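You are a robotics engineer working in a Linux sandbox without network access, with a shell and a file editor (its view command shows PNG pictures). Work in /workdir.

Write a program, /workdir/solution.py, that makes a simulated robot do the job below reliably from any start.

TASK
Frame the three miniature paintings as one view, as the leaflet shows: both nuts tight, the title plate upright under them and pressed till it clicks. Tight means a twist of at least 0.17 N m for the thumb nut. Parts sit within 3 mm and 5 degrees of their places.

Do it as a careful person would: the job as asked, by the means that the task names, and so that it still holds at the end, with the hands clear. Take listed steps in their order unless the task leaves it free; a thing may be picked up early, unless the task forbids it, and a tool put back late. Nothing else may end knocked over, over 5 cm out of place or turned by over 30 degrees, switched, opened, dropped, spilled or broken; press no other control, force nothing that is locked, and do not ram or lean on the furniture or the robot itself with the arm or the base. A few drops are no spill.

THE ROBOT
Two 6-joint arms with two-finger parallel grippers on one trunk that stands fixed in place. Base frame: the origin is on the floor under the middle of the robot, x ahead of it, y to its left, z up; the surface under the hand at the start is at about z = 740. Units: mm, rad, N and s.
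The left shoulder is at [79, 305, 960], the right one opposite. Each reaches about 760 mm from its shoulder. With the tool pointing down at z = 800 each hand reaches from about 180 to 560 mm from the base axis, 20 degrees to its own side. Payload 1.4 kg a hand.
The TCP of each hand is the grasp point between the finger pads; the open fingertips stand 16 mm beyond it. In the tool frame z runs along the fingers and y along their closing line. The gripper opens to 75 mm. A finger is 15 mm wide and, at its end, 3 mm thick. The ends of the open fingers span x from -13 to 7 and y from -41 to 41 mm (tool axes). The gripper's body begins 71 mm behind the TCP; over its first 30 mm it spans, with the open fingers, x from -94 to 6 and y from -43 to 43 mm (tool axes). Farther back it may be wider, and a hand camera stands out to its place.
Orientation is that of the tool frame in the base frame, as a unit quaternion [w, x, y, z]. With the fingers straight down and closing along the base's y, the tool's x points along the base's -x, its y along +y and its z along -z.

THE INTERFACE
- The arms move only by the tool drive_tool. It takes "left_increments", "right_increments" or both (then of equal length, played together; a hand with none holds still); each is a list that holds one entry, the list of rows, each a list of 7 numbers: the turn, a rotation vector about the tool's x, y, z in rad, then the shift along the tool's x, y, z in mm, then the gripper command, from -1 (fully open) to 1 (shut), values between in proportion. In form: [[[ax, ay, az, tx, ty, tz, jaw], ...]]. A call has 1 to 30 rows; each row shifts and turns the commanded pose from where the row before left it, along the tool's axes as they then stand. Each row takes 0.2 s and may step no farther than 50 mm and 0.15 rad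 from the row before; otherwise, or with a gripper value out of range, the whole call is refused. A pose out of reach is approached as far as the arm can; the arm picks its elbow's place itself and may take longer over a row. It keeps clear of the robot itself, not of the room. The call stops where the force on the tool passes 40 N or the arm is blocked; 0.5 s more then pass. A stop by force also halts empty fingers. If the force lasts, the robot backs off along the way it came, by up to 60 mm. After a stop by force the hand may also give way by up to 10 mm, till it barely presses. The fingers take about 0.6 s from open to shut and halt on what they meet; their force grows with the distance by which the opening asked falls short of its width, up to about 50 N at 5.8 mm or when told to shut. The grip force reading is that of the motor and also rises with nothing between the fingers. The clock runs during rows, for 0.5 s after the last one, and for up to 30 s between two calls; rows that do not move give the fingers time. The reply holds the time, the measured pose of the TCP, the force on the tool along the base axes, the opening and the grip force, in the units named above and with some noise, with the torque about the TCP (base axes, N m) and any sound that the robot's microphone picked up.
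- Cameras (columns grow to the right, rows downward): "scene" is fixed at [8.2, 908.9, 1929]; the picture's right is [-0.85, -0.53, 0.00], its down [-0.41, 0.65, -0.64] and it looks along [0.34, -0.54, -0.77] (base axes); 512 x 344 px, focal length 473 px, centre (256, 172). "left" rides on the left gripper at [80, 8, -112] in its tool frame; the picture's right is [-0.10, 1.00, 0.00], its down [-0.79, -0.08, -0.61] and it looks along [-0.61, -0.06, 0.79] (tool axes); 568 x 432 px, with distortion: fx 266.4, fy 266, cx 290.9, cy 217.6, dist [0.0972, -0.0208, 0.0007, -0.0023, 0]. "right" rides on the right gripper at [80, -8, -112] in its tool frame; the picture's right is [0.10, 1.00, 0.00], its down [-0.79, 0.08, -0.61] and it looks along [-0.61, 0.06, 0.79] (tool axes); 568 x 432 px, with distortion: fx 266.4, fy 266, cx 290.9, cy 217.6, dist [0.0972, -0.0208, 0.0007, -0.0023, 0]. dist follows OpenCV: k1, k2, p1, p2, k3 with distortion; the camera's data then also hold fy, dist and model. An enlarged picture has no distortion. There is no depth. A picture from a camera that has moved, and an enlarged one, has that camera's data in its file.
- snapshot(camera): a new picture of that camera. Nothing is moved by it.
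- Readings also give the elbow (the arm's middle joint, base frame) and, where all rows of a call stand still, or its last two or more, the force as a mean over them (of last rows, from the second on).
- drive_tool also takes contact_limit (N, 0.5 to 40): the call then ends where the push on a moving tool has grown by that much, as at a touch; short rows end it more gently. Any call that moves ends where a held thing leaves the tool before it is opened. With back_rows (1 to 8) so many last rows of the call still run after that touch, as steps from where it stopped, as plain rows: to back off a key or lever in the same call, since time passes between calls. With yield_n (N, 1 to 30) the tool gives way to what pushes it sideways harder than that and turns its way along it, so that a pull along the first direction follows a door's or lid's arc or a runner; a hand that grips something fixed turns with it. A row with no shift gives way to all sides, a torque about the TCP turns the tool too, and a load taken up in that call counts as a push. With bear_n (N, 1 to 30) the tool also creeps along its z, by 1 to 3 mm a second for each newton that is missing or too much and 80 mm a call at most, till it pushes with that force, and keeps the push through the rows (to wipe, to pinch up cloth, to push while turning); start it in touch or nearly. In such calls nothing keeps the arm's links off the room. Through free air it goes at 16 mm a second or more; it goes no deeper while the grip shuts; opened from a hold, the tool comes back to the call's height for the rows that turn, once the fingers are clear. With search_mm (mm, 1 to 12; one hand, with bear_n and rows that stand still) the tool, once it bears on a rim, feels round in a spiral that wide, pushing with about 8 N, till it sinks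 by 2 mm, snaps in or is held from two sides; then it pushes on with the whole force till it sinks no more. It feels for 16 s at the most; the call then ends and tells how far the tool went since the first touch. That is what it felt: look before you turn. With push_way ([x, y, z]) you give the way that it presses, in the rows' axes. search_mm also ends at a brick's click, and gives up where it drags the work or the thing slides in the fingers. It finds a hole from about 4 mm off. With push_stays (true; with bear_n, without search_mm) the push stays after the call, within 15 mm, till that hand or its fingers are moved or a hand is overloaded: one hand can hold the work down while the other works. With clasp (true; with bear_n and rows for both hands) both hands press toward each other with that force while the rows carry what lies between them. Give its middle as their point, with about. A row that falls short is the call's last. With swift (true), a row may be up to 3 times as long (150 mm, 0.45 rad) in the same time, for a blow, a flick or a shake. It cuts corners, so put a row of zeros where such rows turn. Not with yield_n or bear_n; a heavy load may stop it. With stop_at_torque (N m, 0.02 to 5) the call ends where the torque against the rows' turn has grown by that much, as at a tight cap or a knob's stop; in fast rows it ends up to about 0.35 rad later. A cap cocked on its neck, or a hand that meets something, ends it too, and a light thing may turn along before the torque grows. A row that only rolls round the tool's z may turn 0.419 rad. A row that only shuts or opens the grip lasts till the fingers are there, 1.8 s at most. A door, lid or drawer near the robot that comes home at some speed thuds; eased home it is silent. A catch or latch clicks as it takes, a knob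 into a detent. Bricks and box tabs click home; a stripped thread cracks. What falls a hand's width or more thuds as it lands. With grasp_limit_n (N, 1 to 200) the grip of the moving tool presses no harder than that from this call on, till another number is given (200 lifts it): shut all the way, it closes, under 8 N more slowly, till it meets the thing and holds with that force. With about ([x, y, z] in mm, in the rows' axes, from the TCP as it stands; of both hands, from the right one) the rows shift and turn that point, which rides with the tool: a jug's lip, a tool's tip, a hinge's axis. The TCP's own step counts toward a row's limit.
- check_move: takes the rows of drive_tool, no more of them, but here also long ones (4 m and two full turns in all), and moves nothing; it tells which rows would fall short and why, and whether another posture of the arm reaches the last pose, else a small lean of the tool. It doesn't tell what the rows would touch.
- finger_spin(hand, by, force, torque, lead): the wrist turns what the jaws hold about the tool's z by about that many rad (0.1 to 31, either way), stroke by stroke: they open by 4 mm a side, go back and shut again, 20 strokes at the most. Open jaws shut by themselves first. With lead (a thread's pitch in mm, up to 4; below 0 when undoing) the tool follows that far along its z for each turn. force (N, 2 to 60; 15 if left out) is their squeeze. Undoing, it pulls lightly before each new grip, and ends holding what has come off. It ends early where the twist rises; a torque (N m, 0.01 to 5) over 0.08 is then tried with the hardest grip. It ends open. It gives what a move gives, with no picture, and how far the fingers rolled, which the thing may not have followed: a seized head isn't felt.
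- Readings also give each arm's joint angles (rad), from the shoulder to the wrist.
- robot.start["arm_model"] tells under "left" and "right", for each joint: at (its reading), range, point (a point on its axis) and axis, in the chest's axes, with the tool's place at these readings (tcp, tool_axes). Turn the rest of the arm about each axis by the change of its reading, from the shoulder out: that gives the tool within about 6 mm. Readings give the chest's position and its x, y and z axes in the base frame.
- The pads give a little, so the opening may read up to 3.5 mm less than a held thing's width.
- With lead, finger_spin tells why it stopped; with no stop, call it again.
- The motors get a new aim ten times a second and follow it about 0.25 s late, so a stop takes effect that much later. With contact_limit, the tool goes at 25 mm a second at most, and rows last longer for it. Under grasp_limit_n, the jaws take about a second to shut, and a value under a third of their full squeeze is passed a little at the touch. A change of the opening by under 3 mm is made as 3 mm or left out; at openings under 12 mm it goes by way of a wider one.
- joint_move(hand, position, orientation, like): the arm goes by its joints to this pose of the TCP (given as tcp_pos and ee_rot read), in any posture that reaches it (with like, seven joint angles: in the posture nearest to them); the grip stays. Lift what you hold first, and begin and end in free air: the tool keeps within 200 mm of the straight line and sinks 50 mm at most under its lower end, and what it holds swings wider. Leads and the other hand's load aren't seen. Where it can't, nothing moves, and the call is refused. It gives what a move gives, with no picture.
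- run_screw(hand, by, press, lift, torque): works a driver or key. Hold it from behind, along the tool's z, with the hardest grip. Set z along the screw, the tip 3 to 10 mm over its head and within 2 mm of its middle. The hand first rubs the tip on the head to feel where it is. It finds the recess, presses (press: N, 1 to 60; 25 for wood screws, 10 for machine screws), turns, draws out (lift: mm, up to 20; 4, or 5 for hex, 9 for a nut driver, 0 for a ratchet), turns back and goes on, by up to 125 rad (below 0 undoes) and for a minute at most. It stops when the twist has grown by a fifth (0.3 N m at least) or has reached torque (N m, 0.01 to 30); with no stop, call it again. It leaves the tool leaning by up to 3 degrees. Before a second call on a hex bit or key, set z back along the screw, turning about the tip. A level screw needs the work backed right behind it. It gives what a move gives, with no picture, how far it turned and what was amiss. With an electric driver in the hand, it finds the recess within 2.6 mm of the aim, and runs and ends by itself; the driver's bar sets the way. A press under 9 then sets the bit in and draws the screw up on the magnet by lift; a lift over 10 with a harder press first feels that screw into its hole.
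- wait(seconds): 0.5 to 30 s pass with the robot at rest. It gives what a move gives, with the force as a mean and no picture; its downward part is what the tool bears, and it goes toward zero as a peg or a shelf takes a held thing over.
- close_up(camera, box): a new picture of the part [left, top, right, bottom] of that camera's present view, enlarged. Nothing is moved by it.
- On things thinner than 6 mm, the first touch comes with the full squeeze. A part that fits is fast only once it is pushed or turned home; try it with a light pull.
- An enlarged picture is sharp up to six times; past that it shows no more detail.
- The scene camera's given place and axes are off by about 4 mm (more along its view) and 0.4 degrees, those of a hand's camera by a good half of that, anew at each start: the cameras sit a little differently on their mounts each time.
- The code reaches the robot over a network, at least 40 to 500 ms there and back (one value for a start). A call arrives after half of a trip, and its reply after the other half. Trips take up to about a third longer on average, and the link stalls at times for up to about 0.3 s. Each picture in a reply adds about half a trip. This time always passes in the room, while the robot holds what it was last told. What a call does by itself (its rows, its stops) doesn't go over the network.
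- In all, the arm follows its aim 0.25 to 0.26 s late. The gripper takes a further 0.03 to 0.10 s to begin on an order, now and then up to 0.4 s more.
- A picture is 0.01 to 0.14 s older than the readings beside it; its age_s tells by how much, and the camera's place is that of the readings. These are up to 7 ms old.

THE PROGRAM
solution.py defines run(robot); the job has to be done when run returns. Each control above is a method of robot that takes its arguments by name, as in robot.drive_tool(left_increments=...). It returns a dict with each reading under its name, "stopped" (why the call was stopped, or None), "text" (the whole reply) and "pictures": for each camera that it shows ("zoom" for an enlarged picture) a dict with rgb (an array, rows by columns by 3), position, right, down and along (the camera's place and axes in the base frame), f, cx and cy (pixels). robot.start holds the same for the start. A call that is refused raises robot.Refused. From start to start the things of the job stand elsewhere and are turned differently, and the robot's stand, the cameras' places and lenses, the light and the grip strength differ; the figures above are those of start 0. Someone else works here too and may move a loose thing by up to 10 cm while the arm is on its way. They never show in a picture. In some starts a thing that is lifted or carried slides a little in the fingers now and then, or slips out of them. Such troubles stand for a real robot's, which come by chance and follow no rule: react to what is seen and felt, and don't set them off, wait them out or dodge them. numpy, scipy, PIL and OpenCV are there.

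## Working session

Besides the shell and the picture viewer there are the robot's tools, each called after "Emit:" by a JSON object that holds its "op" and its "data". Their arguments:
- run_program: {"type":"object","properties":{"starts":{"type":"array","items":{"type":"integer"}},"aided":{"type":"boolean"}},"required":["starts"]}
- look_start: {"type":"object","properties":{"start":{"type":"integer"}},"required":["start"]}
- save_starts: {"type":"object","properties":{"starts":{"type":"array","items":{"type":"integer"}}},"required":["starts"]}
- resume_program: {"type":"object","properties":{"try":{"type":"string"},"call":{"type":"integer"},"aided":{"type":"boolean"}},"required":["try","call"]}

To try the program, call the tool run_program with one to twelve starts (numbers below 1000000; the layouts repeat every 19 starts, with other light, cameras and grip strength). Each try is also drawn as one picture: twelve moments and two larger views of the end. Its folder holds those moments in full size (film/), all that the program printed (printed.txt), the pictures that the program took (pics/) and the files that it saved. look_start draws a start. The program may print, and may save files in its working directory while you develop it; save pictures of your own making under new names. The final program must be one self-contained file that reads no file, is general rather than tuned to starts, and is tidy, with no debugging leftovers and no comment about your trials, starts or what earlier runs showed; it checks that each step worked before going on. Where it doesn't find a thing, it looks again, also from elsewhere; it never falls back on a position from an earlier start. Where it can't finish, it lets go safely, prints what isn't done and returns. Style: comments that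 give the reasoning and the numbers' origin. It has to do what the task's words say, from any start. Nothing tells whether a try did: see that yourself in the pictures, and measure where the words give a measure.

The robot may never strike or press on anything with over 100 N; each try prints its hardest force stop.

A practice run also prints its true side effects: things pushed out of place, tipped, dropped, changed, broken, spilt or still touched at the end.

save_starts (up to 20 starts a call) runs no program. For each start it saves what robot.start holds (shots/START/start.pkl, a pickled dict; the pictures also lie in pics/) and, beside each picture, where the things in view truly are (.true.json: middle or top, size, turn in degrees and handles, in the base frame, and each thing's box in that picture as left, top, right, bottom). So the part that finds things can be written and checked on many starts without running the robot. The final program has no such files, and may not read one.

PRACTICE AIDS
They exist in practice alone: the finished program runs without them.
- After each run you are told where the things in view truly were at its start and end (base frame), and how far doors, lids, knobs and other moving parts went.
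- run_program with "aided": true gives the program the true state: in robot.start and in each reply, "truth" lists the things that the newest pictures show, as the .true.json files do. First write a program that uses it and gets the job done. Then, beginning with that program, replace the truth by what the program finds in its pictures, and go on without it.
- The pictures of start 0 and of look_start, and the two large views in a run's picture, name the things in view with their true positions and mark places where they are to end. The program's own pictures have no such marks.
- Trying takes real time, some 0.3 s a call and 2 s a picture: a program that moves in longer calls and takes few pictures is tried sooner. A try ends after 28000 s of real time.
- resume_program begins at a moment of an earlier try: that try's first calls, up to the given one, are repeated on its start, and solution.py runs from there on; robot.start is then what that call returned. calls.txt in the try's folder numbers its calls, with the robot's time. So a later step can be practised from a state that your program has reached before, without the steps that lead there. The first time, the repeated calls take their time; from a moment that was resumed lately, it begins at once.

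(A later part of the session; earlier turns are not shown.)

Emit:
{"op": "run_program", "data": {"starts": [113,132,151,137,156,126,145,135,136,134,141,147], "aided": true}}

```text
start 113: the program ran to its end; ended at 2688 s after 1258 calls; force stops 0; side effects: none; picture: runs/041_start113/film.png
truly, at the start (base frame, mm): miniature painting middle [464.0, 267.0, 748.0], turned 30.0 degrees; miniature painting middle [306.0, -228.0, 748.0], turned 70.0 degrees; miniature painting middle [661.0, 181.0, 748.0], turned 100.0 degrees; marked long frame rail middle [573.0, -570.0, 750.0], turned -3.0 degrees; long frame rail middle [572.0, 292.0, 750.0], turned -78.0 degrees; short frame rail middle [321.0, 106.0, 750.0], turned -63.0 degrees; short frame rail middle [248.0, -396.0, 750.0], turned -83.0 degrees; thumb nut middle [539.0, 97.0, 747.0], turned 159.0 degrees; thumb nut middle [749.0, 261.0, 747.0], turned 83.0 degrees; title plate middle [529.0, -401.0, 755.0], turned -72.0 degrees; backing board middle [480.0, -100.0, 767.0], turned -90.0 degrees; plate rest middle [529.0, -401.0, 748.0], turned -72.0 degrees; leaflet middle [740.0, -182.0, 873.0], turned -78.0 degrees
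truly, at the end (base frame, mm): miniature painting middle [480.0, -26.0, 765.0], turned -90.0 degrees; miniature painting middle [479.0, -102.0, 767.0], turned -90.0 degrees; miniature painting middle [479.0, -178.0, 769.0], turned -90.0 degrees; marked long frame rail middle [426.0, -102.0, 769.0], turned 90.0 degrees; long frame rail middle [534.0, -103.0, 769.0], turned -90.0 degrees; short frame rail middle [481.0, 38.0, 766.0], turned 0.0 degrees; short frame rail middle [478.0, -242.0, 772.0], turned 0.0 degrees; thumb nut middle [479.0, -242.0, 789.0], turned 86.0 degrees; thumb nut middle [481.0, 38.0, 783.0], turned 113.0 degrees; title plate middle [426.0, -102.0, 778.0], turned -90.0 degrees; plate rest middle [526.0, -402.0, 748.0], turned -72.0 degrees
Setback: the right arm was stopped: stopped in row 6 (right hand): the held thing left the tool; the commanded pose is now the measured one.
Setback: the right nut would not go on.
Setback: the fingers came off the right nut.
Setback: the right nut would not go on.
Done.

start 132: the program ran to its end; ended at 1115 s after 568 calls; force stops 0; side effects: none; picture: runs/041_start132/film.png
truly, at the start (base frame, mm): miniature painting middle [464.0, 267.0, 748.0], turned 30.0 degrees; miniature painting middle [306.0, -228.0, 748.0], turned 70.0 degrees; miniature painting middle [661.0, 181.0, 748.0], turned 100.0 degrees; marked long frame rail middle [573.0, -570.0, 750.0], turned -3.0 degrees; long frame rail middle [572.0, 292.0, 750.0], turned -78.0 degrees; short frame rail middle [321.0, 106.0, 750.0], turned -63.0 degrees; short frame rail middle [248.0, -396.0, 750.0], turned -83.0 degrees; thumb nut middle [539.0, 97.0, 747.0], turned 159.0 degrees; title plate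 middle [529.0, -401.0, 755.0], turned -72.0 degrees; backing board middle [480.0, -100.0, 767.0], turned -90.0 degrees; plate rest middle [529.0, -401.0, 748.0], turned -72.0 degrees; leaflet middle [740.0, -182.0, 873.0], turned -78.0 degrees
truly, at the end (base frame, mm): miniature painting middle [480.0, -24.0, 763.0], turned -90.0 degrees; miniature painting middle [480.0, -100.0, 763.0], turned -90.0 degrees; miniature painting middle [479.0, -176.0, 763.0], turned -90.0 degrees; marked long frame rail middle [426.0, -100.0, 765.0], turned 90.0 degrees; long frame rail middle [534.0, -101.0, 765.0], turned -90.0 degrees; short frame rail middle [480.0, 40.0, 765.0], turned 0.0 degrees; short frame rail middle [479.0, -241.0, 765.0], turned 0.0 degrees; thumb nut middle [479.0, -240.0, 782.0], turned -174.0 degrees; thumb nut middle [480.0, 40.0, 782.0], turned 110.0 degrees; title plate middle [426.0, -100.0, 774.0], turned -91.0 degrees; plate rest middle [524.0, -402.0, 748.0], turned -72.0 degrees
Done.

start 151: the program ran to its end; ended at 1055 s after 577 calls; force stops 0; side effects: none; picture: runs/041_start151/film.png
truly, at the start (base frame, mm): miniature painting middle [464.0, 267.0, 748.0], turned 30.0 degrees; miniature painting middle [306.0, -228.0, 748.0], turned 70.0 degrees; miniature painting middle [661.0, 182.0, 748.0], turned 100.0 degrees; marked long frame rail middle [573.0, -570.0, 750.0], turned -3.0 degrees; long frame rail middle [572.0, 292.0, 750.0], turned -78.0 degrees; short frame rail middle [320.0, 106.0, 750.0], turned -63.0 degrees; short frame rail middle [248.0, -396.0, 750.0], turned -83.0 degrees; thumb nut middle [539.0, 97.0, 747.0], turned 159.0 degrees; thumb nut middle [749.0, 261.0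, 747.0], turned 83.0 degrees; title plate middle [529.0, -401.0, 755.0], turned -72.0 degrees; backing board middle [480.0, -100.0, 767.0], turned -90.0 degrees; plate rest middle [529.0, -401.0, 748.0], turned -72.0 degrees; leaflet middle [740.0, -182.0, 873.0], turned -78.0 degrees
truly, at the end (base frame, mm): miniature painting middle [480.0, -24.0, 763.0], turned -90.0 degrees; miniature painting middle [480.0, -100.0, 763.0], turned -90.0 degrees; miniature painting middle [479.0, -176.0, 763.0], turned -90.0 degrees; marked long frame rail middle [426.0, -100.0, 765.0], turned 90.0 degrees; long frame rail middle [534.0, -101.0, 765.0], turned -90.0 degrees; short frame rail middle [480.0, 40.0, 765.0], turned 0.0 degrees; short frame rail middle [479.0, -240.0, 765.0], turned 0.0 degrees; thumb nut middle [479.0, -240.0, 782.0], turned -168.0 degrees; thumb nut middle [480.0, 40.0, 782.0], turned 124.0 degrees; title plate middle [426.0, -100.0, 774.0], turned -90.0 degrees; plate rest middle [526.0, -401.0, 748.0], turned -72.0 degrees
Setback: the right arm was stopped: stopped in row 1 (right hand): the held thing left the tool; the commanded pose is now the measured one.
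Done.

start 137: the program ran to its end; ended at 1542 s after 705 calls; force stops 0; side effects: none; picture: runs/041_start137/film.png
truly, at the start (base frame, mm): miniature painting middle [557.0, 217.0, 748.0], turned -175.0 degrees; miniature painting middle [400.0, -404.0, 748.0], turned -108.0 degrees; miniature painting middle [486.0, 53.0, 748.0], turned -2.0 degrees; marked long frame rail middle [756.0, -561.0, 750.0], turned -106.0 degrees; long frame rail middle [461.0, 297.0, 750.0], turned -174.0 degrees; short frame rail middle [310.0, 208.0, 750.0], turned 33.0 degrees; short frame rail middle [275.0, -400.0, 750.0], turned 52.0 degrees; thumb nut middle [584.0, 86.0, 747.0], turned 3.0 degrees; thumb nut middle [472.0, -5.0, 747.0], turned -85.0 degrees; title plate middle [513.0, -594.0, 755.0], turned -63.0 degrees; plate rest middle [513.0, -594.0, 748.0], turned -63.0 degrees; backing board middle [530.0, -200.0, 767.0], turned -90.0 degrees
truly, at the end (base frame, mm): miniature painting middle [530.0, -125.0, 763.0], turned -90.0 degrees; miniature painting middle [530.0, -201.0, 763.0], turned -90.0 degrees; miniature painting middle [530.0, -277.0, 763.0], turned -90.0 degrees; marked long frame rail middle [476.0, -201.0, 765.0], turned 90.0 degrees; long frame rail middle [584.0, -200.0, 765.0], turned -90.0 degrees; short frame rail middle [530.0, -60.0, 765.0], turned -180.0 degrees; short frame rail middle [530.0, -341.0, 765.0], turned 0.0 degrees; thumb nut middle [530.0, -61.0, 782.0], turned 18.0 degrees; thumb nut middle [530.0, -341.0, 782.0], turned -69.0 degrees; title plate middle [476.0, -201.0, 774.0], turned -90.0 degrees; plate rest middle [511.0, -592.0, 748.0], turned -63.0 degrees
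Done.

start 156: the program ran to its end; ended at 1538 s after 712 calls; force stops 0; side effects: none; picture: runs/041_start156/film.png
truly, at the start (base frame, mm): miniature painting middle [557.0, 217.0, 748.0], turned -175.0 degrees; miniature painting middle [400.0, -404.0, 748.0], turned -108.0 degrees; miniature painting middle [486.0, 53.0, 748.0], turned -2.0 degrees; marked long frame rail middle [756.0, -561.0, 750.0], turned -106.0 degrees; long frame rail middle [461.0, 297.0, 750.0], turned -174.0 degrees; short frame rail middle [310.0, 208.0, 750.0], turned 33.0 degrees; short frame rail middle [275.0, -400.0, 750.0], turned 52.0 degrees; thumb nut middle [584.0, 86.0, 747.0], turned 3.0 degrees; thumb nut middle [472.0, -5.0, 747.0], turned -85.0 degrees; title plate middle [513.0, -594.0, 755.0], turned -63.0 degrees; backing board middle [530.0, -200.0, 767.0], turned -90.0 degrees
truly, at the end (base frame, mm): miniature painting middle [530.0, -124.0, 763.0], turned -90.0 degrees; miniature painting middle [530.0, -199.0, 763.0], turned -90.0 degrees; miniature painting middle [530.0, -276.0, 763.0], turned -90.0 degrees; marked long frame rail middle [476.0, -200.0, 765.0], turned 90.0 degrees; long frame rail middle [584.0, -199.0, 765.0], turned 90.0 degrees; short frame rail middle [530.0, -60.0, 765.0], turned -180.0 degrees; short frame rail middle [530.0, -339.0, 765.0], turned 0.0 degrees; thumb nut middle [530.0, -60.0, 782.0], turned 4.0 degrees; thumb nut middle [530.0, -340.0, 782.0], turned -74.0 degrees; title plate middle [476.0, -200.0, 774.0], turned -90.0 degrees; plate rest middle [507.0, -592.0, 748.0], turned -63.0 degrees
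Done.

start 126: the program ran to its end; ended at 1293 s after 659 calls; force stops 0; side effects: none; picture: runs/041_start126/film.png
truly, at the start (base frame, mm): miniature painting middle [361.0, 202.0, 748.0], turned 139.0 degrees; miniature painting middle [376.0, -240.0, 748.0], turned -46.0 degrees; miniature painting middle [515.0, 79.0, 748.0], turned 87.0 degrees; marked long frame rail middle [730.0, -525.0, 750.0], turned -121.0 degrees; long frame rail middle [756.0, 267.0, 750.0], turned 113.0 degrees; short frame rail middle [603.0, 245.0, 750.0], turned 163.0 degrees; short frame rail middle [545.0, -405.0, 750.0], turned 88.0 degrees; thumb nut middle [511.0, 331.0, 747.0], turned 50.0 degrees; thumb nut middle [413.0, 345.0, 747.0], turned -32.0 degrees; title plate middle [537.0, -527.0, 755.0], turned -128.0 degrees; plate rest middle [537.0, -527.0, 748.0], turned -128.0 degrees
truly, at the end (base frame, mm): miniature painting middle [530.0, -75.0, 763.0], turned -90.0 degrees; miniature painting middle [530.0, -151.0, 763.0], turned -90.0 degrees; miniature painting middle [530.0, -227.0, 763.0], turned -90.0 degrees; marked long frame rail middle [476.0, -151.0, 765.0], turned -90.0 degrees; long frame rail middle [584.0, -151.0, 765.0], turned 90.0 degrees; short frame rail middle [530.0, -10.0, 765.0], turned -180.0 degrees; short frame rail middle [530.0, -291.0, 765.0], turned 180.0 degrees; thumb nut middle [530.0, -291.0, 782.0], turned -128.0 degrees; thumb nut middle [530.0, -11.0, 782.0], turned -102.0 degrees; title plate middle [476.0, -151.0, 774.0], turned -90.0 degrees; plate rest middle [535.0, -525.0, 748.0], turned -129.0 degrees
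Setback: the fingers came off the left nut.
Done.

start 145: the program ran to its end; ended at 1733 s after 836 calls; force stops 0; side effects: none; picture: runs/041_start145/film.png
truly, at the start (base frame, mm): miniature painting middle [361.0, 202.0, 748.0], turned 139.0 degrees; miniature painting middle [376.0, -240.0, 748.0], turned -46.0 degrees; miniature painting middle [515.0, 79.0, 748.0], turned 87.0 degrees; marked long frame rail middle [730.0, -525.0, 750.0], turned -121.0 degrees; long frame rail middle [756.0, 267.0, 750.0], turned 113.0 degrees; short frame rail middle [603.0, 245.0, 750.0], turned 163.0 degrees; short frame rail middle [545.0, -405.0, 750.0], turned 88.0 degrees; thumb nut middle [511.0, 331.0, 747.0], turned 50.0 degrees; thumb nut middle [413.0, 345.0, 747.0], turned -32.0 degrees; title plate middle [537.0, -527.0, 755.0], turned -128.0 degrees; backing board middle [530.0, -150.0, 767.0], turned -90.0 degrees
truly, at the end (base frame, mm): miniature painting middle [531.0, -74.0, 763.0], turned -90.0 degrees; miniature painting middle [530.0, -150.0, 763.0], turned -90.0 degrees; miniature painting middle [530.0, -226.0, 763.0], turned -90.0 degrees; marked long frame rail middle [476.0, -149.0, 765.0], turned -90.0 degrees; long frame rail middle [584.0, -150.0, 765.0], turned 90.0 degrees; short frame rail middle [530.0, -10.0, 765.0], turned 180.0 degrees; short frame rail middle [530.0, -290.0, 765.0], turned 180.0 degrees; thumb nut middle [529.0, -290.0, 782.0], turned -129.0 degrees; thumb nut middle [531.0, -10.0, 782.0], turned -104.0 degrees; title plate middle [476.0, -149.0, 774.0], turned -90.0 degrees; plate rest middle [529.0, -522.0, 748.0], turned -125.0 degrees
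Setback: the right nut would not go on.
Done.

start 135: the program ran to its end; ended at 1194 s after 640 calls; force stops 0; side effects: none; picture: runs/041_start135/film.png
truly, at the start (base frame, mm): miniature painting middle [481.0, 230.0, 748.0], turned 11.0 degrees; miniature painting middle [700.0, -247.0, 748.0], turned 114.0 degrees; miniature painting middle [320.0, 52.0, 748.0], turned -130.0 degrees; marked long frame rail middle [762.0, -480.0, 750.0], turned -93.0 degrees; long frame rail middle [734.0, 266.0, 750.0], turned -42.0 degrees; short frame rail middle [560.0, 195.0, 750.0], turned -100.0 degrees; short frame rail middle [446.0, -357.0, 750.0], turned 2.0 degrees; thumb nut middle [583.0, 369.0, 747.0], turned -173.0 degrees; title plate middle [355.0, -464.0, 755.0], turned -67.0 degrees; plate rest middle [355.0, -464.0, 748.0], turned -67.0 degrees
truly, at the end (base frame, mm): miniature painting middle [530.0, -25.0, 763.0], turned -90.0 degrees; miniature painting middle [530.0, -101.0, 763.0], turned -90.0 degrees; miniature painting middle [530.0, -177.0, 763.0], turned -90.0 degrees; marked long frame rail middle [475.0, -101.0, 765.0], turned 90.0 degrees; long frame rail middle [583.0, -101.0, 765.0], turned -90.0 degrees; short frame rail middle [529.0, 39.0, 765.0], turned 0.0 degrees; short frame rail middle [529.0, -241.0, 765.0], turned 0.0 degrees; thumb nut middle [530.0, 39.0, 782.0], turned -164.0 degrees; thumb nut middle [529.0, -241.0, 782.0], turned -129.0 degrees; title plate middle [475.0, -101.0, 774.0], turned -90.0 degrees; plate rest middle [346.0, -463.0, 748.0], turned -61.0 degrees
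Setback: the fingers missed the plate.
Setback: the fingers missed the plate.
Done.

start 136: the program ran to its end; ended at 1827 s after 897 calls; force stops 0; side effects: none; picture: runs/041_start136/film.png
truly, at the start (base frame, mm): miniature painting middle [316.0, 83.0, 748.0], turned -46.0 degrees; miniature painting middle [261.0, -303.0, 748.0], turned 16.0 degrees; miniature painting middle [349.0, -44.0, 748.0], turned -142.0 degrees; marked long frame rail middle [705.0, -630.0, 750.0], turned -94.0 degrees; long frame rail middle [599.0, 240.0, 750.0], turned 81.0 degrees; short frame rail middle [760.0, 166.0, 750.0], turned -95.0 degrees; short frame rail middle [471.0, -496.0, 750.0], turned 155.0 degrees; thumb nut middle [480.0, 75.0, 747.0], turned 138.0 degrees; thumb nut middle [497.0, 147.0, 747.0], turned 106.0 degrees; title plate middle [348.0, -496.0, 755.0], turned -57.0 degrees; backing board middle [480.0, -200.0, 767.0], turned -90.0 degrees; plate rest middle [348.0, -496.0, 748.0], turned -57.0 degrees
truly, at the end (base frame, mm): miniature painting middle [479.0, -125.0, 763.0], turned -90.0 degrees; miniature painting middle [480.0, -201.0, 763.0], turned -90.0 degrees; miniature painting middle [479.0, -277.0, 763.0], turned -90.0 degrees; marked long frame rail middle [425.0, -201.0, 765.0], turned 90.0 degrees; long frame rail middle [533.0, -201.0, 765.0], turned -90.0 degrees; short frame rail middle [760.0, 166.0, 750.0], turned -95.0 degrees; short frame rail middle [480.0, -61.0, 765.0], turned 180.0 degrees; thumb nut middle [480.0, 75.0, 747.0], turned 138.0 degrees; thumb nut middle [497.0, 147.0, 747.0], turned 106.0 degrees; title plate middle [348.0, -496.0, 755.0], turned -57.0 degrees;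 plate rest middle [348.0, -496.0, 748.0], turned -57.0 degrees
Setback: the right rail was not found.
Setback: the right rail was not found.
Setback: the right rail was not found.
Setback: the right rail was not found.
Setback: the right rail was not found.
Setback: the right rail was not found.
Setback: the right rail was not found.
GAVE UP the right rail was not found

start 134: the program ran to its end; ended at 1091 s after 547 calls; force stops 0; side effects: none; picture: runs/041_start134/film.png
truly, at the start (base frame, mm): miniature painting middle [496.0, 177.0, 748.0], turned 128.0 degrees; miniature painting middle [329.0, -387.0, 748.0], turned -122.0 degrees; miniature painting middle [286.0, 35.0, 748.0], turned 93.0 degrees; marked long frame rail middle [636.0, -600.0, 750.0], turned 165.0 degrees; long frame rail middle [581.0, 272.0, 750.0], turned 92.0 degrees; short frame rail middle [784.0, 187.0, 750.0], turned 116.0 degrees; short frame rail middle [702.0, -459.0, 750.0], turned -129.0 degrees; thumb nut middle [462.0, 382.0, 747.0], turned -116.0 degrees; thumb nut middle [563.0, 66.0, 747.0], turned -12.0 degrees; title plate middle [511.0, -467.0, 755.0], turned -85.0 degrees; backing board middle [480.0, -150.0, 767.0], turned -90.0 degrees
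truly, at the end (base frame, mm): miniature painting middle [480.0, -74.0, 763.0], turned -90.0 degrees; miniature painting middle [480.0, -150.0, 763.0], turned -90.0 degrees; miniature painting middle [480.0, -226.0, 763.0], turned -90.0 degrees; marked long frame rail middle [426.0, -150.0, 765.0], turned -90.0 degrees; long frame rail middle [534.0, -150.0, 765.0], turned 90.0 degrees; short frame rail middle [480.0, -10.0, 765.0], turned 180.0 degrees; short frame rail middle [479.0, -290.0, 765.0], turned -180.0 degrees; thumb nut middle [481.0, -10.0, 782.0], turned -85.0 degrees; thumb nut middle [479.0, -290.0, 782.0], turned 35.0 degrees; title plate middle [426.0, -150.0, 774.0], turned -89.0 degrees; plate rest middle [508.0, -467.0, 748.0], turned -85.0 degrees
Done.

start 141: the program ran to its end; ended at 1343 s after 702 calls; force stops 0; side effects: none; picture: runs/041_start141/film.png
truly, at the start (base frame, mm): miniature painting middle [348.0, -10.0, 748.0], turned 94.0 degrees; miniature painting middle [351.0, -269.0, 748.0], turned -65.0 degrees; miniature painting middle [498.0, 444.0, 748.0], turned -86.0 degrees; marked long frame rail middle [669.0, -456.0, 750.0], turned -95.0 degrees; long frame rail middle [635.0, 344.0, 750.0], turned 99.0 degrees; short frame rail middle [766.0, 260.0, 750.0], turned -107.0 degrees; short frame rail middle [566.0, -373.0, 750.0], turned -97.0 degrees; thumb nut middle [559.0, 236.0, 747.0], turned -118.0 degrees; thumb nut middle [407.0, 358.0, 747.0], turned 2.0 degrees; title plate middle [487.0, -431.0, 755.0], turned -68.0 degrees; plate rest middle [487.0, -431.0, 748.0], turned -68.0 degrees; backing board middle [530.0, -50.0, 767.0], turned -90.0 degrees
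truly, at the end (base frame, mm): miniature painting middle [530.0, 26.0, 763.0], turned -91.0 degrees; miniature painting middle [530.0, -50.0, 763.0], turned -90.0 degrees; miniature painting middle [529.0, -126.0, 763.0], turned -90.0 degrees; marked long frame rail middle [476.0, -50.0, 765.0], turned 90.0 degrees; long frame rail middle [584.0, -50.0, 765.0], turned -90.0 degrees; short frame rail middle [530.0, 90.0, 765.0], turned -180.0 degrees; short frame rail middle [529.0, -190.0, 765.0], turned 0.0 degrees; thumb nut middle [529.0, -190.0, 782.0], turned 99.0 degrees; thumb nut middle [531.0, 90.0, 782.0], turned 43.0 degrees; title plate middle [476.0, -50.0, 774.0], turned -91.0 degrees; plate rest middle [483.0, -430.0, 748.0], turned -68.0 degrees
Done.

start 147: the program ran to its end; ended at 1341 s after 589 calls; force stops 0; side effects: none; picture: runs/041_start147/film.png
truly, at the start (base frame, mm): miniature painting middle [568.0, 374.0, 748.0], turned 163.0 degrees; miniature painting middle [517.0, -219.0, 748.0], turned -153.0 degrees; miniature painting middle [380.0, -80.0, 748.0], turned -151.0 degrees; marked long frame rail middle [702.0, -407.0, 750.0], turned 84.0 degrees; long frame rail middle [713.0, 401.0, 750.0], turned 121.0 degrees; short frame rail middle [674.0, 3.0, 750.0], turned 87.0 degrees; short frame rail middle [328.0, -254.0, 750.0], turned 70.0 degrees; thumb nut middle [388.0, 169.0, 747.0], turned -34.0 degrees; thumb nut middle [536.0, 236.0, 747.0], turned 33.0 degrees; title plate middle [488.0, -317.0, 755.0], turned -107.0 degrees; backing board middle [530.0, 0.0, 767.0], turned -90.0 degrees; plate rest middle [488.0, -317.0, 748.0], turned -107.0 degrees
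truly, at the end (base frame, mm): miniature painting middle [530.0, 75.0, 763.0], turned -90.0 degrees; miniature painting middle [530.0, -1.0, 763.0], turned -90.0 degrees; miniature painting middle [530.0, -77.0, 763.0], turned -90.0 degrees; marked long frame rail middle [476.0, -1.0, 765.0], turned -90.0 degrees; long frame rail middle [584.0, -1.0, 765.0], turned 90.0 degrees; short frame rail middle [530.0, 140.0, 765.0], turned 0.0 degrees; short frame rail middle [530.0, -141.0, 765.0], turned 0.0 degrees; thumb nut middle [530.0, -141.0, 782.0], turned 6.0 degrees; thumb nut middle [530.0, 139.0, 782.0], turned -170.0 degrees; title plate middle [476.0, -1.0, 774.0], turned -90.0 degrees; plate rest middle [485.0, -317.0, 748.0], turned -108.0 degrees
Setback: the right arm was stopped: out of reach, approached as far as the arm can: row 7 (row 7: joint 4 at its end (1 is at the shoulder); short by 7.0 mm.
Done.
```

```bash
cd /workdir; awk '/===== right nut/{p=1} /===== plate/{p=0} p' runs/041_start113/log.txt | grep "LIE\|PLAN\|gripped\|SETBACK\|felt\|heights\|SEATED\|stroke\|STOP\|TEXT\|look\|turns" | sed 's/ [01]\.[0-9]*(1\..*//' | cut -c1-175 | awk '!/stroke/ || (c++%4==0)' | head -90
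```

```text
1449 #418 PLAN right nut ('right', True, '2.6', '[3.5 -3.5 20.7 | 180.0 35.0 -45.0]', '[140.0 0.0 40.8 | 0.0 0.0 63.0]')
1460 #421 look right nut 0.68 158 [4.2 -1.0 -0.3 | -0.6 -0.3 1.1]
1467 #425 gripped right nut 22.5 [-0.31 -0.07 -2.02]
1475 #428 STOP right stopped in row 6 (right hand): the held thing left the tool; the commanded pose is now the measured one
1475 #428 TEXT ['stopped in row 6 (right hand): the held thing left the tool; the commanded pose is now the measured one']
1475 #428 SETBACK the right arm was stopped: stopped in row 6 (right hand): the held thing left the tool; the commanded pose is now the measured one 
1517 #438 LIE right nut 0.90 [-205.0 50.9 14.1 | 180.0 -0.1 -0.2] tilt 180 TRUE [-1.  0. -0.] yaw -50.0 tilt 180
1518 #438 PLAN right nut ('left', False, '15.3', '[-5.5 3.2 -1.9 | 0.0 -44.9 150.0]', '[-180.0 -140.0 12.2 | 96.0 59.9 65.2]')
1535 #440 look right nut 0.51 152 [-2.0 0.2 -0.0 | -0.0 0.2 -3.7]
1543 #444 gripped right nut 22.7 [-0.03  0.51 -0.01]
1589 #458 LIE right nut 0.67 [-185.2 -145.5 11.6 | 90.1 0.0 61.4] tilt 90 TRUE [1. 1. 0.] yaw 61.0 tilt 90
1590 #458 PLAN right nut ('left', False, '4.3', '[0.0 8.2 13.8 | 180.0 60.1 90.0]', '[-120.0 -165.0 1.5 | 12.0 0.0 60.0]')
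1601 #460 look right nut 0.73 63 [1.4 0.8 -1.2 | 0.2 -0.1 0.0]
1608 #464 gripped right nut 22.9 [ 0.65 -0.02  1.2 ]
1658 #478 LIE right nut 0.81 [-118.2 -163.4 0.1 | 0.1 0.1 3.8] tilt 0 TRUE [ 1.  0. -0.] yaw 86.0 tilt 0
1658 #478 PLAN right nut ('right', True, '1.1', '[1.4 2.4 20.1 | -180.0 -10.0 -120.0]', '[140.0 0.0 40.8 | 0.0 0.0 156.0]')
1675 #481 look right nut 0.59 133 [1.5 0.2 0.3 | 0.2 -0.1 -0.3]
1682 #485 gripped right nut 22.7 [ 0.92 -1.36 -1.01]
1828 #511 felt 7.9 0 TRUE [-5.   1.  13.2] yaw 148.0 tilt 1
1882 #517 felt 8.1 1 TRUE [-5.   0.  13.2] yaw 148.0 tilt 2
1935 #523 felt 7.9 2 TRUE [-4.  -2.  13.2] yaw 148.0 tilt 2
2085 #547 felt 8.3 3 TRUE [-2.   1.  13.2] yaw 148.0 tilt 2
2134 #553 felt 8.6 4 TRUE [-3.   0.  13.2] yaw 147.0 tilt 2
2181 #559 felt 8.3 5 TRUE [-3.  -2.  13.2] yaw 147.0 tilt 3
2297 #585 felt 8.0 6 TRUE [-10.   -3.    9.2] yaw 146.0 tilt 2
2349 #593 felt 4.7 7 TRUE [0.  0.  6.2] yaw 142.0 tilt 0
2353 #595 heights 2.2 [2.31] TRUE [0.  0.  6.2] yaw 142.0 tilt 0
2464 #621 felt 12.1 8 TRUE [-5.   6.  18.2] yaw 142.0 tilt 2
2566 #648 felt 1.2 9 TRUE [-11.   12.    7.2] yaw 142.0 tilt 2
2570 #650 heights 3.2 [3.21] TRUE [-11.   12.    7.2] yaw 142.0 tilt 2
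2676 #676 felt 12.2 10 TRUE [-5.   2.  17.2] yaw 142.0 tilt 2
2709 #683 felt 1.7 11 TRUE [-7.  13.   7.2] yaw 142.0 tilt 2
2713 #685 heights 3.2 [3.2] TRUE [-7.  13.   7.2] yaw 142.0 tilt 2
2716 #686 SETBACK the right nut would not go on 
2756 #702 LIE right nut 0.66 [242.4 -63.1 0.1 | -0.1 -0.0 -0.3] tilt 0 TRUE [-3.  7. -0.] yaw 77.0 tilt 0
2757 #702 PLAN right nut ('right', True, '2.7', '[3.6 0.0 20.2 | 180.0 -15.0 180.0]', '[140.0 0.0 40.8 | 0.0 0.0 66.0]')
2762 #704 look right nut 0.58 135 [-0.3 0.4 0.2 | -0.1 -0.1 -4.8]
2767 #708 gripped right nut 22.7 [-0.8   0.49 -0.16]
2807 #721 felt 11.1 0 TRUE [-2.   4.  16.2] yaw 57.0 tilt 2
2836 #728 felt 2.0 1 TRUE [-4.   9.   7.2] yaw 58.0 tilt 3
2841 #730 heights 2.5 [2.56] TRUE [-4.   9.   7.2] yaw 58.0 tilt 3
2856 #732 stroke 91 0.15 22.7 None [([478.0, -258.0, 790.0], -34.0, 3), ([480.0, 39.0, 782.0], 111.0, 1)]
2883 #736 SETBACK the fingers came off the right nut 
2897 #742 SEATED right nut 0.12 13 share 0.63 off 3.4 [3.1 -1.2 -0.1 | 0.0 0.0 -0.0] [7.2 -6.1 4.4 | 5.4 -10.7 -0.3] TRUE [ 42.   -1.  -31.8] yaw 28.0 tilt 164
2902 #744 SEATED right nut 0.10 22 share 0.78 off 4.6 [-3.4 3.1 -0.1 | 0.0 -0.0 0.0] [5.8 0.6 -0.5 | 2.8 -10.1 -1.3] TRUE [ 42.   -1.  -31.8] yaw 28.0 tilt 164
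2936 #750 LIE right nut 0.84 [183.5 -3.3 17.5 | 178.9 17.1 -2.6] tilt 163 TRUE [ 1.  2. -1.] yaw 118.0 tilt 164
2937 #750 PLAN right nut ('right', False, '16.0', '[-7.3 0.0 1.0 | 0.0 -52.1 180.0]', '[240.0 -40.0 11.3 | 0.0 87.0 160.0]')
2953 #752 look right nut 0.13 14 [0.6 -8.9 -0.5 | -1.3 -0.4 -4.0]
2987 #758 LIE right nut 0.86 [183.8 -3.1 17.4 | 179.3 17.2 -1.3] tilt 163 TRUE [ 0.  2. -1.] yaw 118.0 tilt 164
2989 #758 PLAN right nut ('right', False, '19.9', '[-7.3 0.0 1.1 | 0.0 -52.2 180.0]', '[240.0 -40.0 11.3 | 0.0 87.0 160.0]')
3005 #760 look right nut 0.14 17 [0.8 -9.4 -0.6 | -0.3 0.0 -1.0]
3039 #766 LIE right nut 0.86 [183.2 -3.2 17.1 | 179.0 14.9 -2.5] tilt 165 TRUE [ 1.  2. -0.] yaw 118.0 tilt 164
3040 #766 PLAN right nut ('right', False, '23.2', '[2.5 0.0 -1.8 | 0.0 -20.1 0.0]', '[240.0 -65.0 16.1 | 180.0 -63.0 180.0]')
3056 #768 look right nut 0.32 109 [2.9 -1.1 -1.5 | -0.4 -0.1 -2.1]
3061 #772 gripped right nut 22.9 [ 0.29  0.04 -0.4 ]
3100 #787 LIE right nut 0.58 [220.9 -67.0 14.1 | 179.7 0.2 8.5] tilt 180 TRUE [ 0.  3. -0.] yaw -45.0 tilt 180
3102 #787 PLAN right nut ('right', False, '16.8', '[6.2 3.6 -0.7 | 0.0 40.0 -150.0]', '[240.0 -90.0 12.2 | 96.0 -59.9 114.8]')
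3112 #789 look right nut 0.36 101 [0.4 -0.2 -3.7 | 0.2 0.3 -6.7]
3118 #793 gripped right nut 22.9 [-0.42 -0.69 -1.68]
3151 #807 LIE right nut 0.68 [244.6 -89.5 11.6 | 90.2 0.1 119.9] tilt 90 TRUE [0. 3. 0.] yaw -60.0 tilt 90
3152 #807 PLAN right nut ('right', True, '4.8', '[0.0 7.6 18.6 | 180.0 55.0 90.0]', '[140.0 0.0 40.8 | 0.0 0.0 -90.0]')
3158 #809 look right nut 0.75 70 [0.8 0.6 0.2 | 0.4 -0.4 0.0]
3163 #813 gripped right nut 22.3 [-0.33 -0.75 -0.09]
3248 #836 felt 10.7 0 TRUE [-1.   3.  20.2] yaw -49.0 tilt 3
3279 #842 felt 10.4 1 TRUE [ 0.   4.  20.2] yaw -49.0 tilt 2
3310 #848 felt 10.7 2 TRUE [ 0.   0.  20.2] yaw -48.0 tilt 4
3398 #872 felt 10.8 3 TRUE [-8.   2.  21.2] yaw -47.0 tilt 3
3447 #880 felt 6.2 4 TRUE [-11.   -1.   16.2] yaw -47.0 tilt 1
3493 #888 felt 6.6 5 TRUE [-9.  -3.  16.2] yaw -47.0 tilt 1
3557 #908 felt 10.4 6 TRUE [-5.   6.  21.2] yaw -47.0 tilt 3
3581 #914 felt 11.1 7 TRUE [-4.   0.  20.2] yaw -47.0 tilt 2
3606 #919 felt 10.6 8 TRUE [-1.   3.  20.2] yaw -47.0 tilt 2
3729 #945 felt 3.8 9 TRUE [-1.   0.  13.2] yaw -48.0 tilt 1
3733 #947 heights 5.8 [5.78] TRUE [-1.   0.  13.2] yaw -48.0 tilt 1
3844 #972 felt 10.7 10 TRUE [ 0.  -5.  20.2] yaw -46.0 tilt 2
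3874 #978 felt 10.3 11 TRUE [-1.   3.  20.2] yaw -47.0 tilt 3
3876 #979 SETBACK the right nut would not go on 
3920 #993 LIE right nut 0.69 [237.8 -37.8 0.1 | -0.2 -0.0 0.1] tilt 0 TRUE [-1.  1. -0.] yaw -45.0 tilt 0
3920 #993 PLAN right nut ('right', True, '2.7', '[-3.4 0.9 20.2 | 180.0 -15.0 -15.0]', '[140.0 0.0 40.8 | 0.0 0.0 -99.0]')
3933 #995 look right nut 0.43 99 [-0.4 0.8 0.2 | -0.1 0.1 6.1]
3968 #1003 gripped right nut 22.1 [0.52 8.92 5.36]
4074 #1021 felt 3.7 0 TRUE [ 0.   0.  12.2] yaw 111.0 tilt 1
4080 #1023 heights 4.1 [4.4] TRUE [ 0.   0.  12.2] yaw 111.0 tilt 1
4161 #1037 felt 4.4 1 TRUE [-1.   0.  13.2] yaw 111.0 tilt 1
4166 #1039 heights 5.3 [5.42] TRUE [-1.   0.  13.2] yaw 111.0 tilt 1
4230 #1052 felt 10.4 2 TRUE [ 2.   0.  20.2] yaw 111.0 tilt 1
4346 #1076 felt 11.4 3 TRUE [ 3.   4.  20.2] yaw 111.0 tilt 1
4407 #1084 felt 4.2 4 TRUE [-1.   0.  13.2] yaw 111.0 tilt 1
4413 #1086 heights 4.3 [4.26] TRUE [-1.   0.  13.2] yaw 111.0 tilt 1
4474 #1098 felt 10.6 5 TRUE [ 4.  -1.  20.2] yaw 110.0 tilt 1
```

```bash
cd /workdir; grep "find " runs/041_start136/log.txt | cut -c1-100;  awk '/===== right rail/{p=1} p' runs/041_start136/log.txt | grep "likely\|LIE\|SETB" | sed 's/ [01]\.[0-9]*(1\..*//' | cut -c1-130 | head -24; ls runs/041_start136/pics | head -3
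```

```text
 139 #42 find plain rail 0.61 [424.4 222.9 -0.5 | 0.0 -0.3 177.0]
 145 #42 find marked rail 0.55 [-440.2 118.8 0.5 | 0.0 -0.1 170.8]
 147 #42 find yellow painting 0.81 [-282.8 -165.5 0.1 | 0.0 -0.0 44.9]
 150 #42 find plate 0.72 [296.4 -132.3 -0.1 | -0.1 0.1 31.7]
 152 #42 find blue painting 0.76 [103.2 -219.6 0.7 | 0.0 -0.0 105.8]
 154 #42 find green painting 0.72 [-155.4 -131.8 -0.2 | 0.1 -0.0 -51.7]
 157 #42 find left rail 0.69 [293.5 -10.2 0.4 | 0.0 -0.1 65.1]
 159 #42 find right rail 0.00 False
 159 #42 find left nut 0.62 [-277.6 -0.9 0.1 | -0.1 -0.0 -0.2]
 159 #42 find right nut 0.58 [-344.1 18.2 0.5 | -0.2 0.2 -1.0]
 219 #67 find plain rail 0.61 [-436.6 120.4 -1.2 | 0.1 0.1 170.6]
 221 #67 find marked rail 0.60 [429.7 221.1 -0.1 | 0.1 -0.1 176.1]
 223 #67 find yellow painting 0.83 [-282.8 -165.6 0.1 | 0.0 0.0 44.9]
 224 #67 find plate 0.71 [296.4 -132.3 -0.1 | -0.1 0.1 31.7]
 225 #67 find blue painting 0.72 [103.2 -219.6 0.7 | 0.0 -0.0 105.8]
 226 #67 find green painting 0.73 [-155.4 -131.8 -0.2 | 0.1 -0.0 -51.7]
 227 #67 find left rail 0.72 [292.7 -8.9 -0.2 | -0.0 0.1 65.5]
 229 #67 find right rail 0.00 False
 229 #67 find left nut 0.60 [-277.6 -0.9 0.1 | -0.1 -0.0 -0.2]
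 229 #67 find right nut 0.58 [-344.6 18.5 0.4 | -0.1 0.1 3.8]
 988 #324 likely 0.22 [667.5 -32.5 0.0 | 0.0 0.0 92.6]
1004 #328 LIE right rail 0.29 [660.9 -49.3 11.0 | 90.1 -0.0 90.6] tilt 90 TRUE [-811.   50.   14.] yaw -90.0 tilt 0
1004 #328 likely 0.18 [662.5 -137.5 0.0 | 0.0 0.0 74.0]
1004 #328 likely 0.15 [647.5 -102.5 0.0 | 0.0 0.0 92.6]
1032 #341 likely 0.20 [-665.0 -82.5 0.0 | 0.0 0.0 92.6]
1045 #345 LIE right rail 0.29 [-665.5 -85.2 11.0 | 90.0 -0.0 90.1] tilt 90 TRUE [288. 366.  -1.] yaw -5.0 tilt 0
1045 #345 likely 0.17 [-685.0 -145.0 0.0 | 0.0 0.0 61.7]
1059 #349 LIE right rail 0.18 [-697.4 -161.0 0.1 | -0.1 0.0 -122.6] tilt 0 TRUE [330. 442.  -0.] yaw -5.0 tilt 0
1059 #349 likely 0.17 [-665.0 -190.0 0.0 | 0.0 0.0 92.6]
1075 #353 LIE right rail 0.23 [-659.3 -186.2 0.1 | -0.0 0.1 -89.8] tilt 0 TRUE [292. 467.  -0.] yaw -5.0 tilt 0
1104 #366 likely 0.20 [655.0 -80.0 0.0 | 0.0 0.0 92.6]
1120 #370 LIE right rail 0.31 [651.8 -77.4 11.0 | 90.0 0.0 92.9] tilt 90 TRUE [-802.   78.   14.] yaw -90.0 tilt 0
1120 #370 likely 0.19 [655.0 -202.5 0.0 | 0.0 0.0 92.6]
1138 #374 LIE right rail 0.30 [654.9 -212.2 11.0 | 90.0 0.0 90.1] tilt 90 TRUE [-805.  213.   14.] yaw -90.0 tilt 0
1138 #374 likely 0.19 [682.5 -70.0 0.0 | 0.0 0.0 92.6]
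1155 #378 LIE right rail 0.28 [695.7 -40.7 11.1 | 90.0 0.1 90.9] tilt 90 TRUE [-846.   42.   14.] yaw -90.0 tilt 0
1180 #391 SETBACK the right rail was not found 
1222 #413 likely 0.21 [677.5 -147.5 0.0 | 0.0 0.0 92.6]
1236 #417 LIE right rail 0.25 [678.0 -137.0 11.0 | 90.0 0.0 90.3] tilt 90 TRUE [-828.  138.   14.] yaw -90.0 tilt 0
1236 #417 likely 0.20 [-655.0 347.5 0.0 | 0.0 0.0 92.6]
1236 #417 likely 0.19 [662.5 85.0 0.0 | 0.0 0.0 74.0]
1261 #430 likely 0.18 [-667.5 -150.0 0.0 | 0.0 0.0 92.6]
1273 #434 LIE right rail 0.24 [-663.4 -127.8 20.1 | 179.9 0.0 -89.8] tilt 180 TRUE [296. 409.  -0.] yaw -5.0 tilt 0
1273 #434 likely 0.16 [-690.0 -147.5 0.0 | 0.0 0.0 67.9]
000_left.json
000_left.png
000_right.json
```

```bash
cd /workdir; ls; wc -l src/*.py; ls runs | tail -30
```

```text
bak
build.py
dev
exp
mem.log
mont.py
pics
py
runs
shots
solution.py
src
start0
v
   104 src/a_math.py
    74 src/b_kin.py
   314 src/c_vision.py
    99 src/d_shapes.py
   252 src/e_arm.py
    94 src/f_table.py
   274 src/g_things.py
   373 src/h_plan.py
   256 src/i_bench.py
   594 src/j_job.py
    12 src/k_run.py
  2446 total
037_start107
037_start108
037_start109
037_start110
038_start108
039_start108
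040_start111
040_start112
040_start113
040_start114
040_start115
040_start116
040_start117
040_start118
040_start88
040_start90
040_start91
040_start94
041_start113
041_start126
041_start132
041_start134
041_start135
041_start136
041_start137
041_start141
041_start145
041_start147
041_start151
041_start156
```

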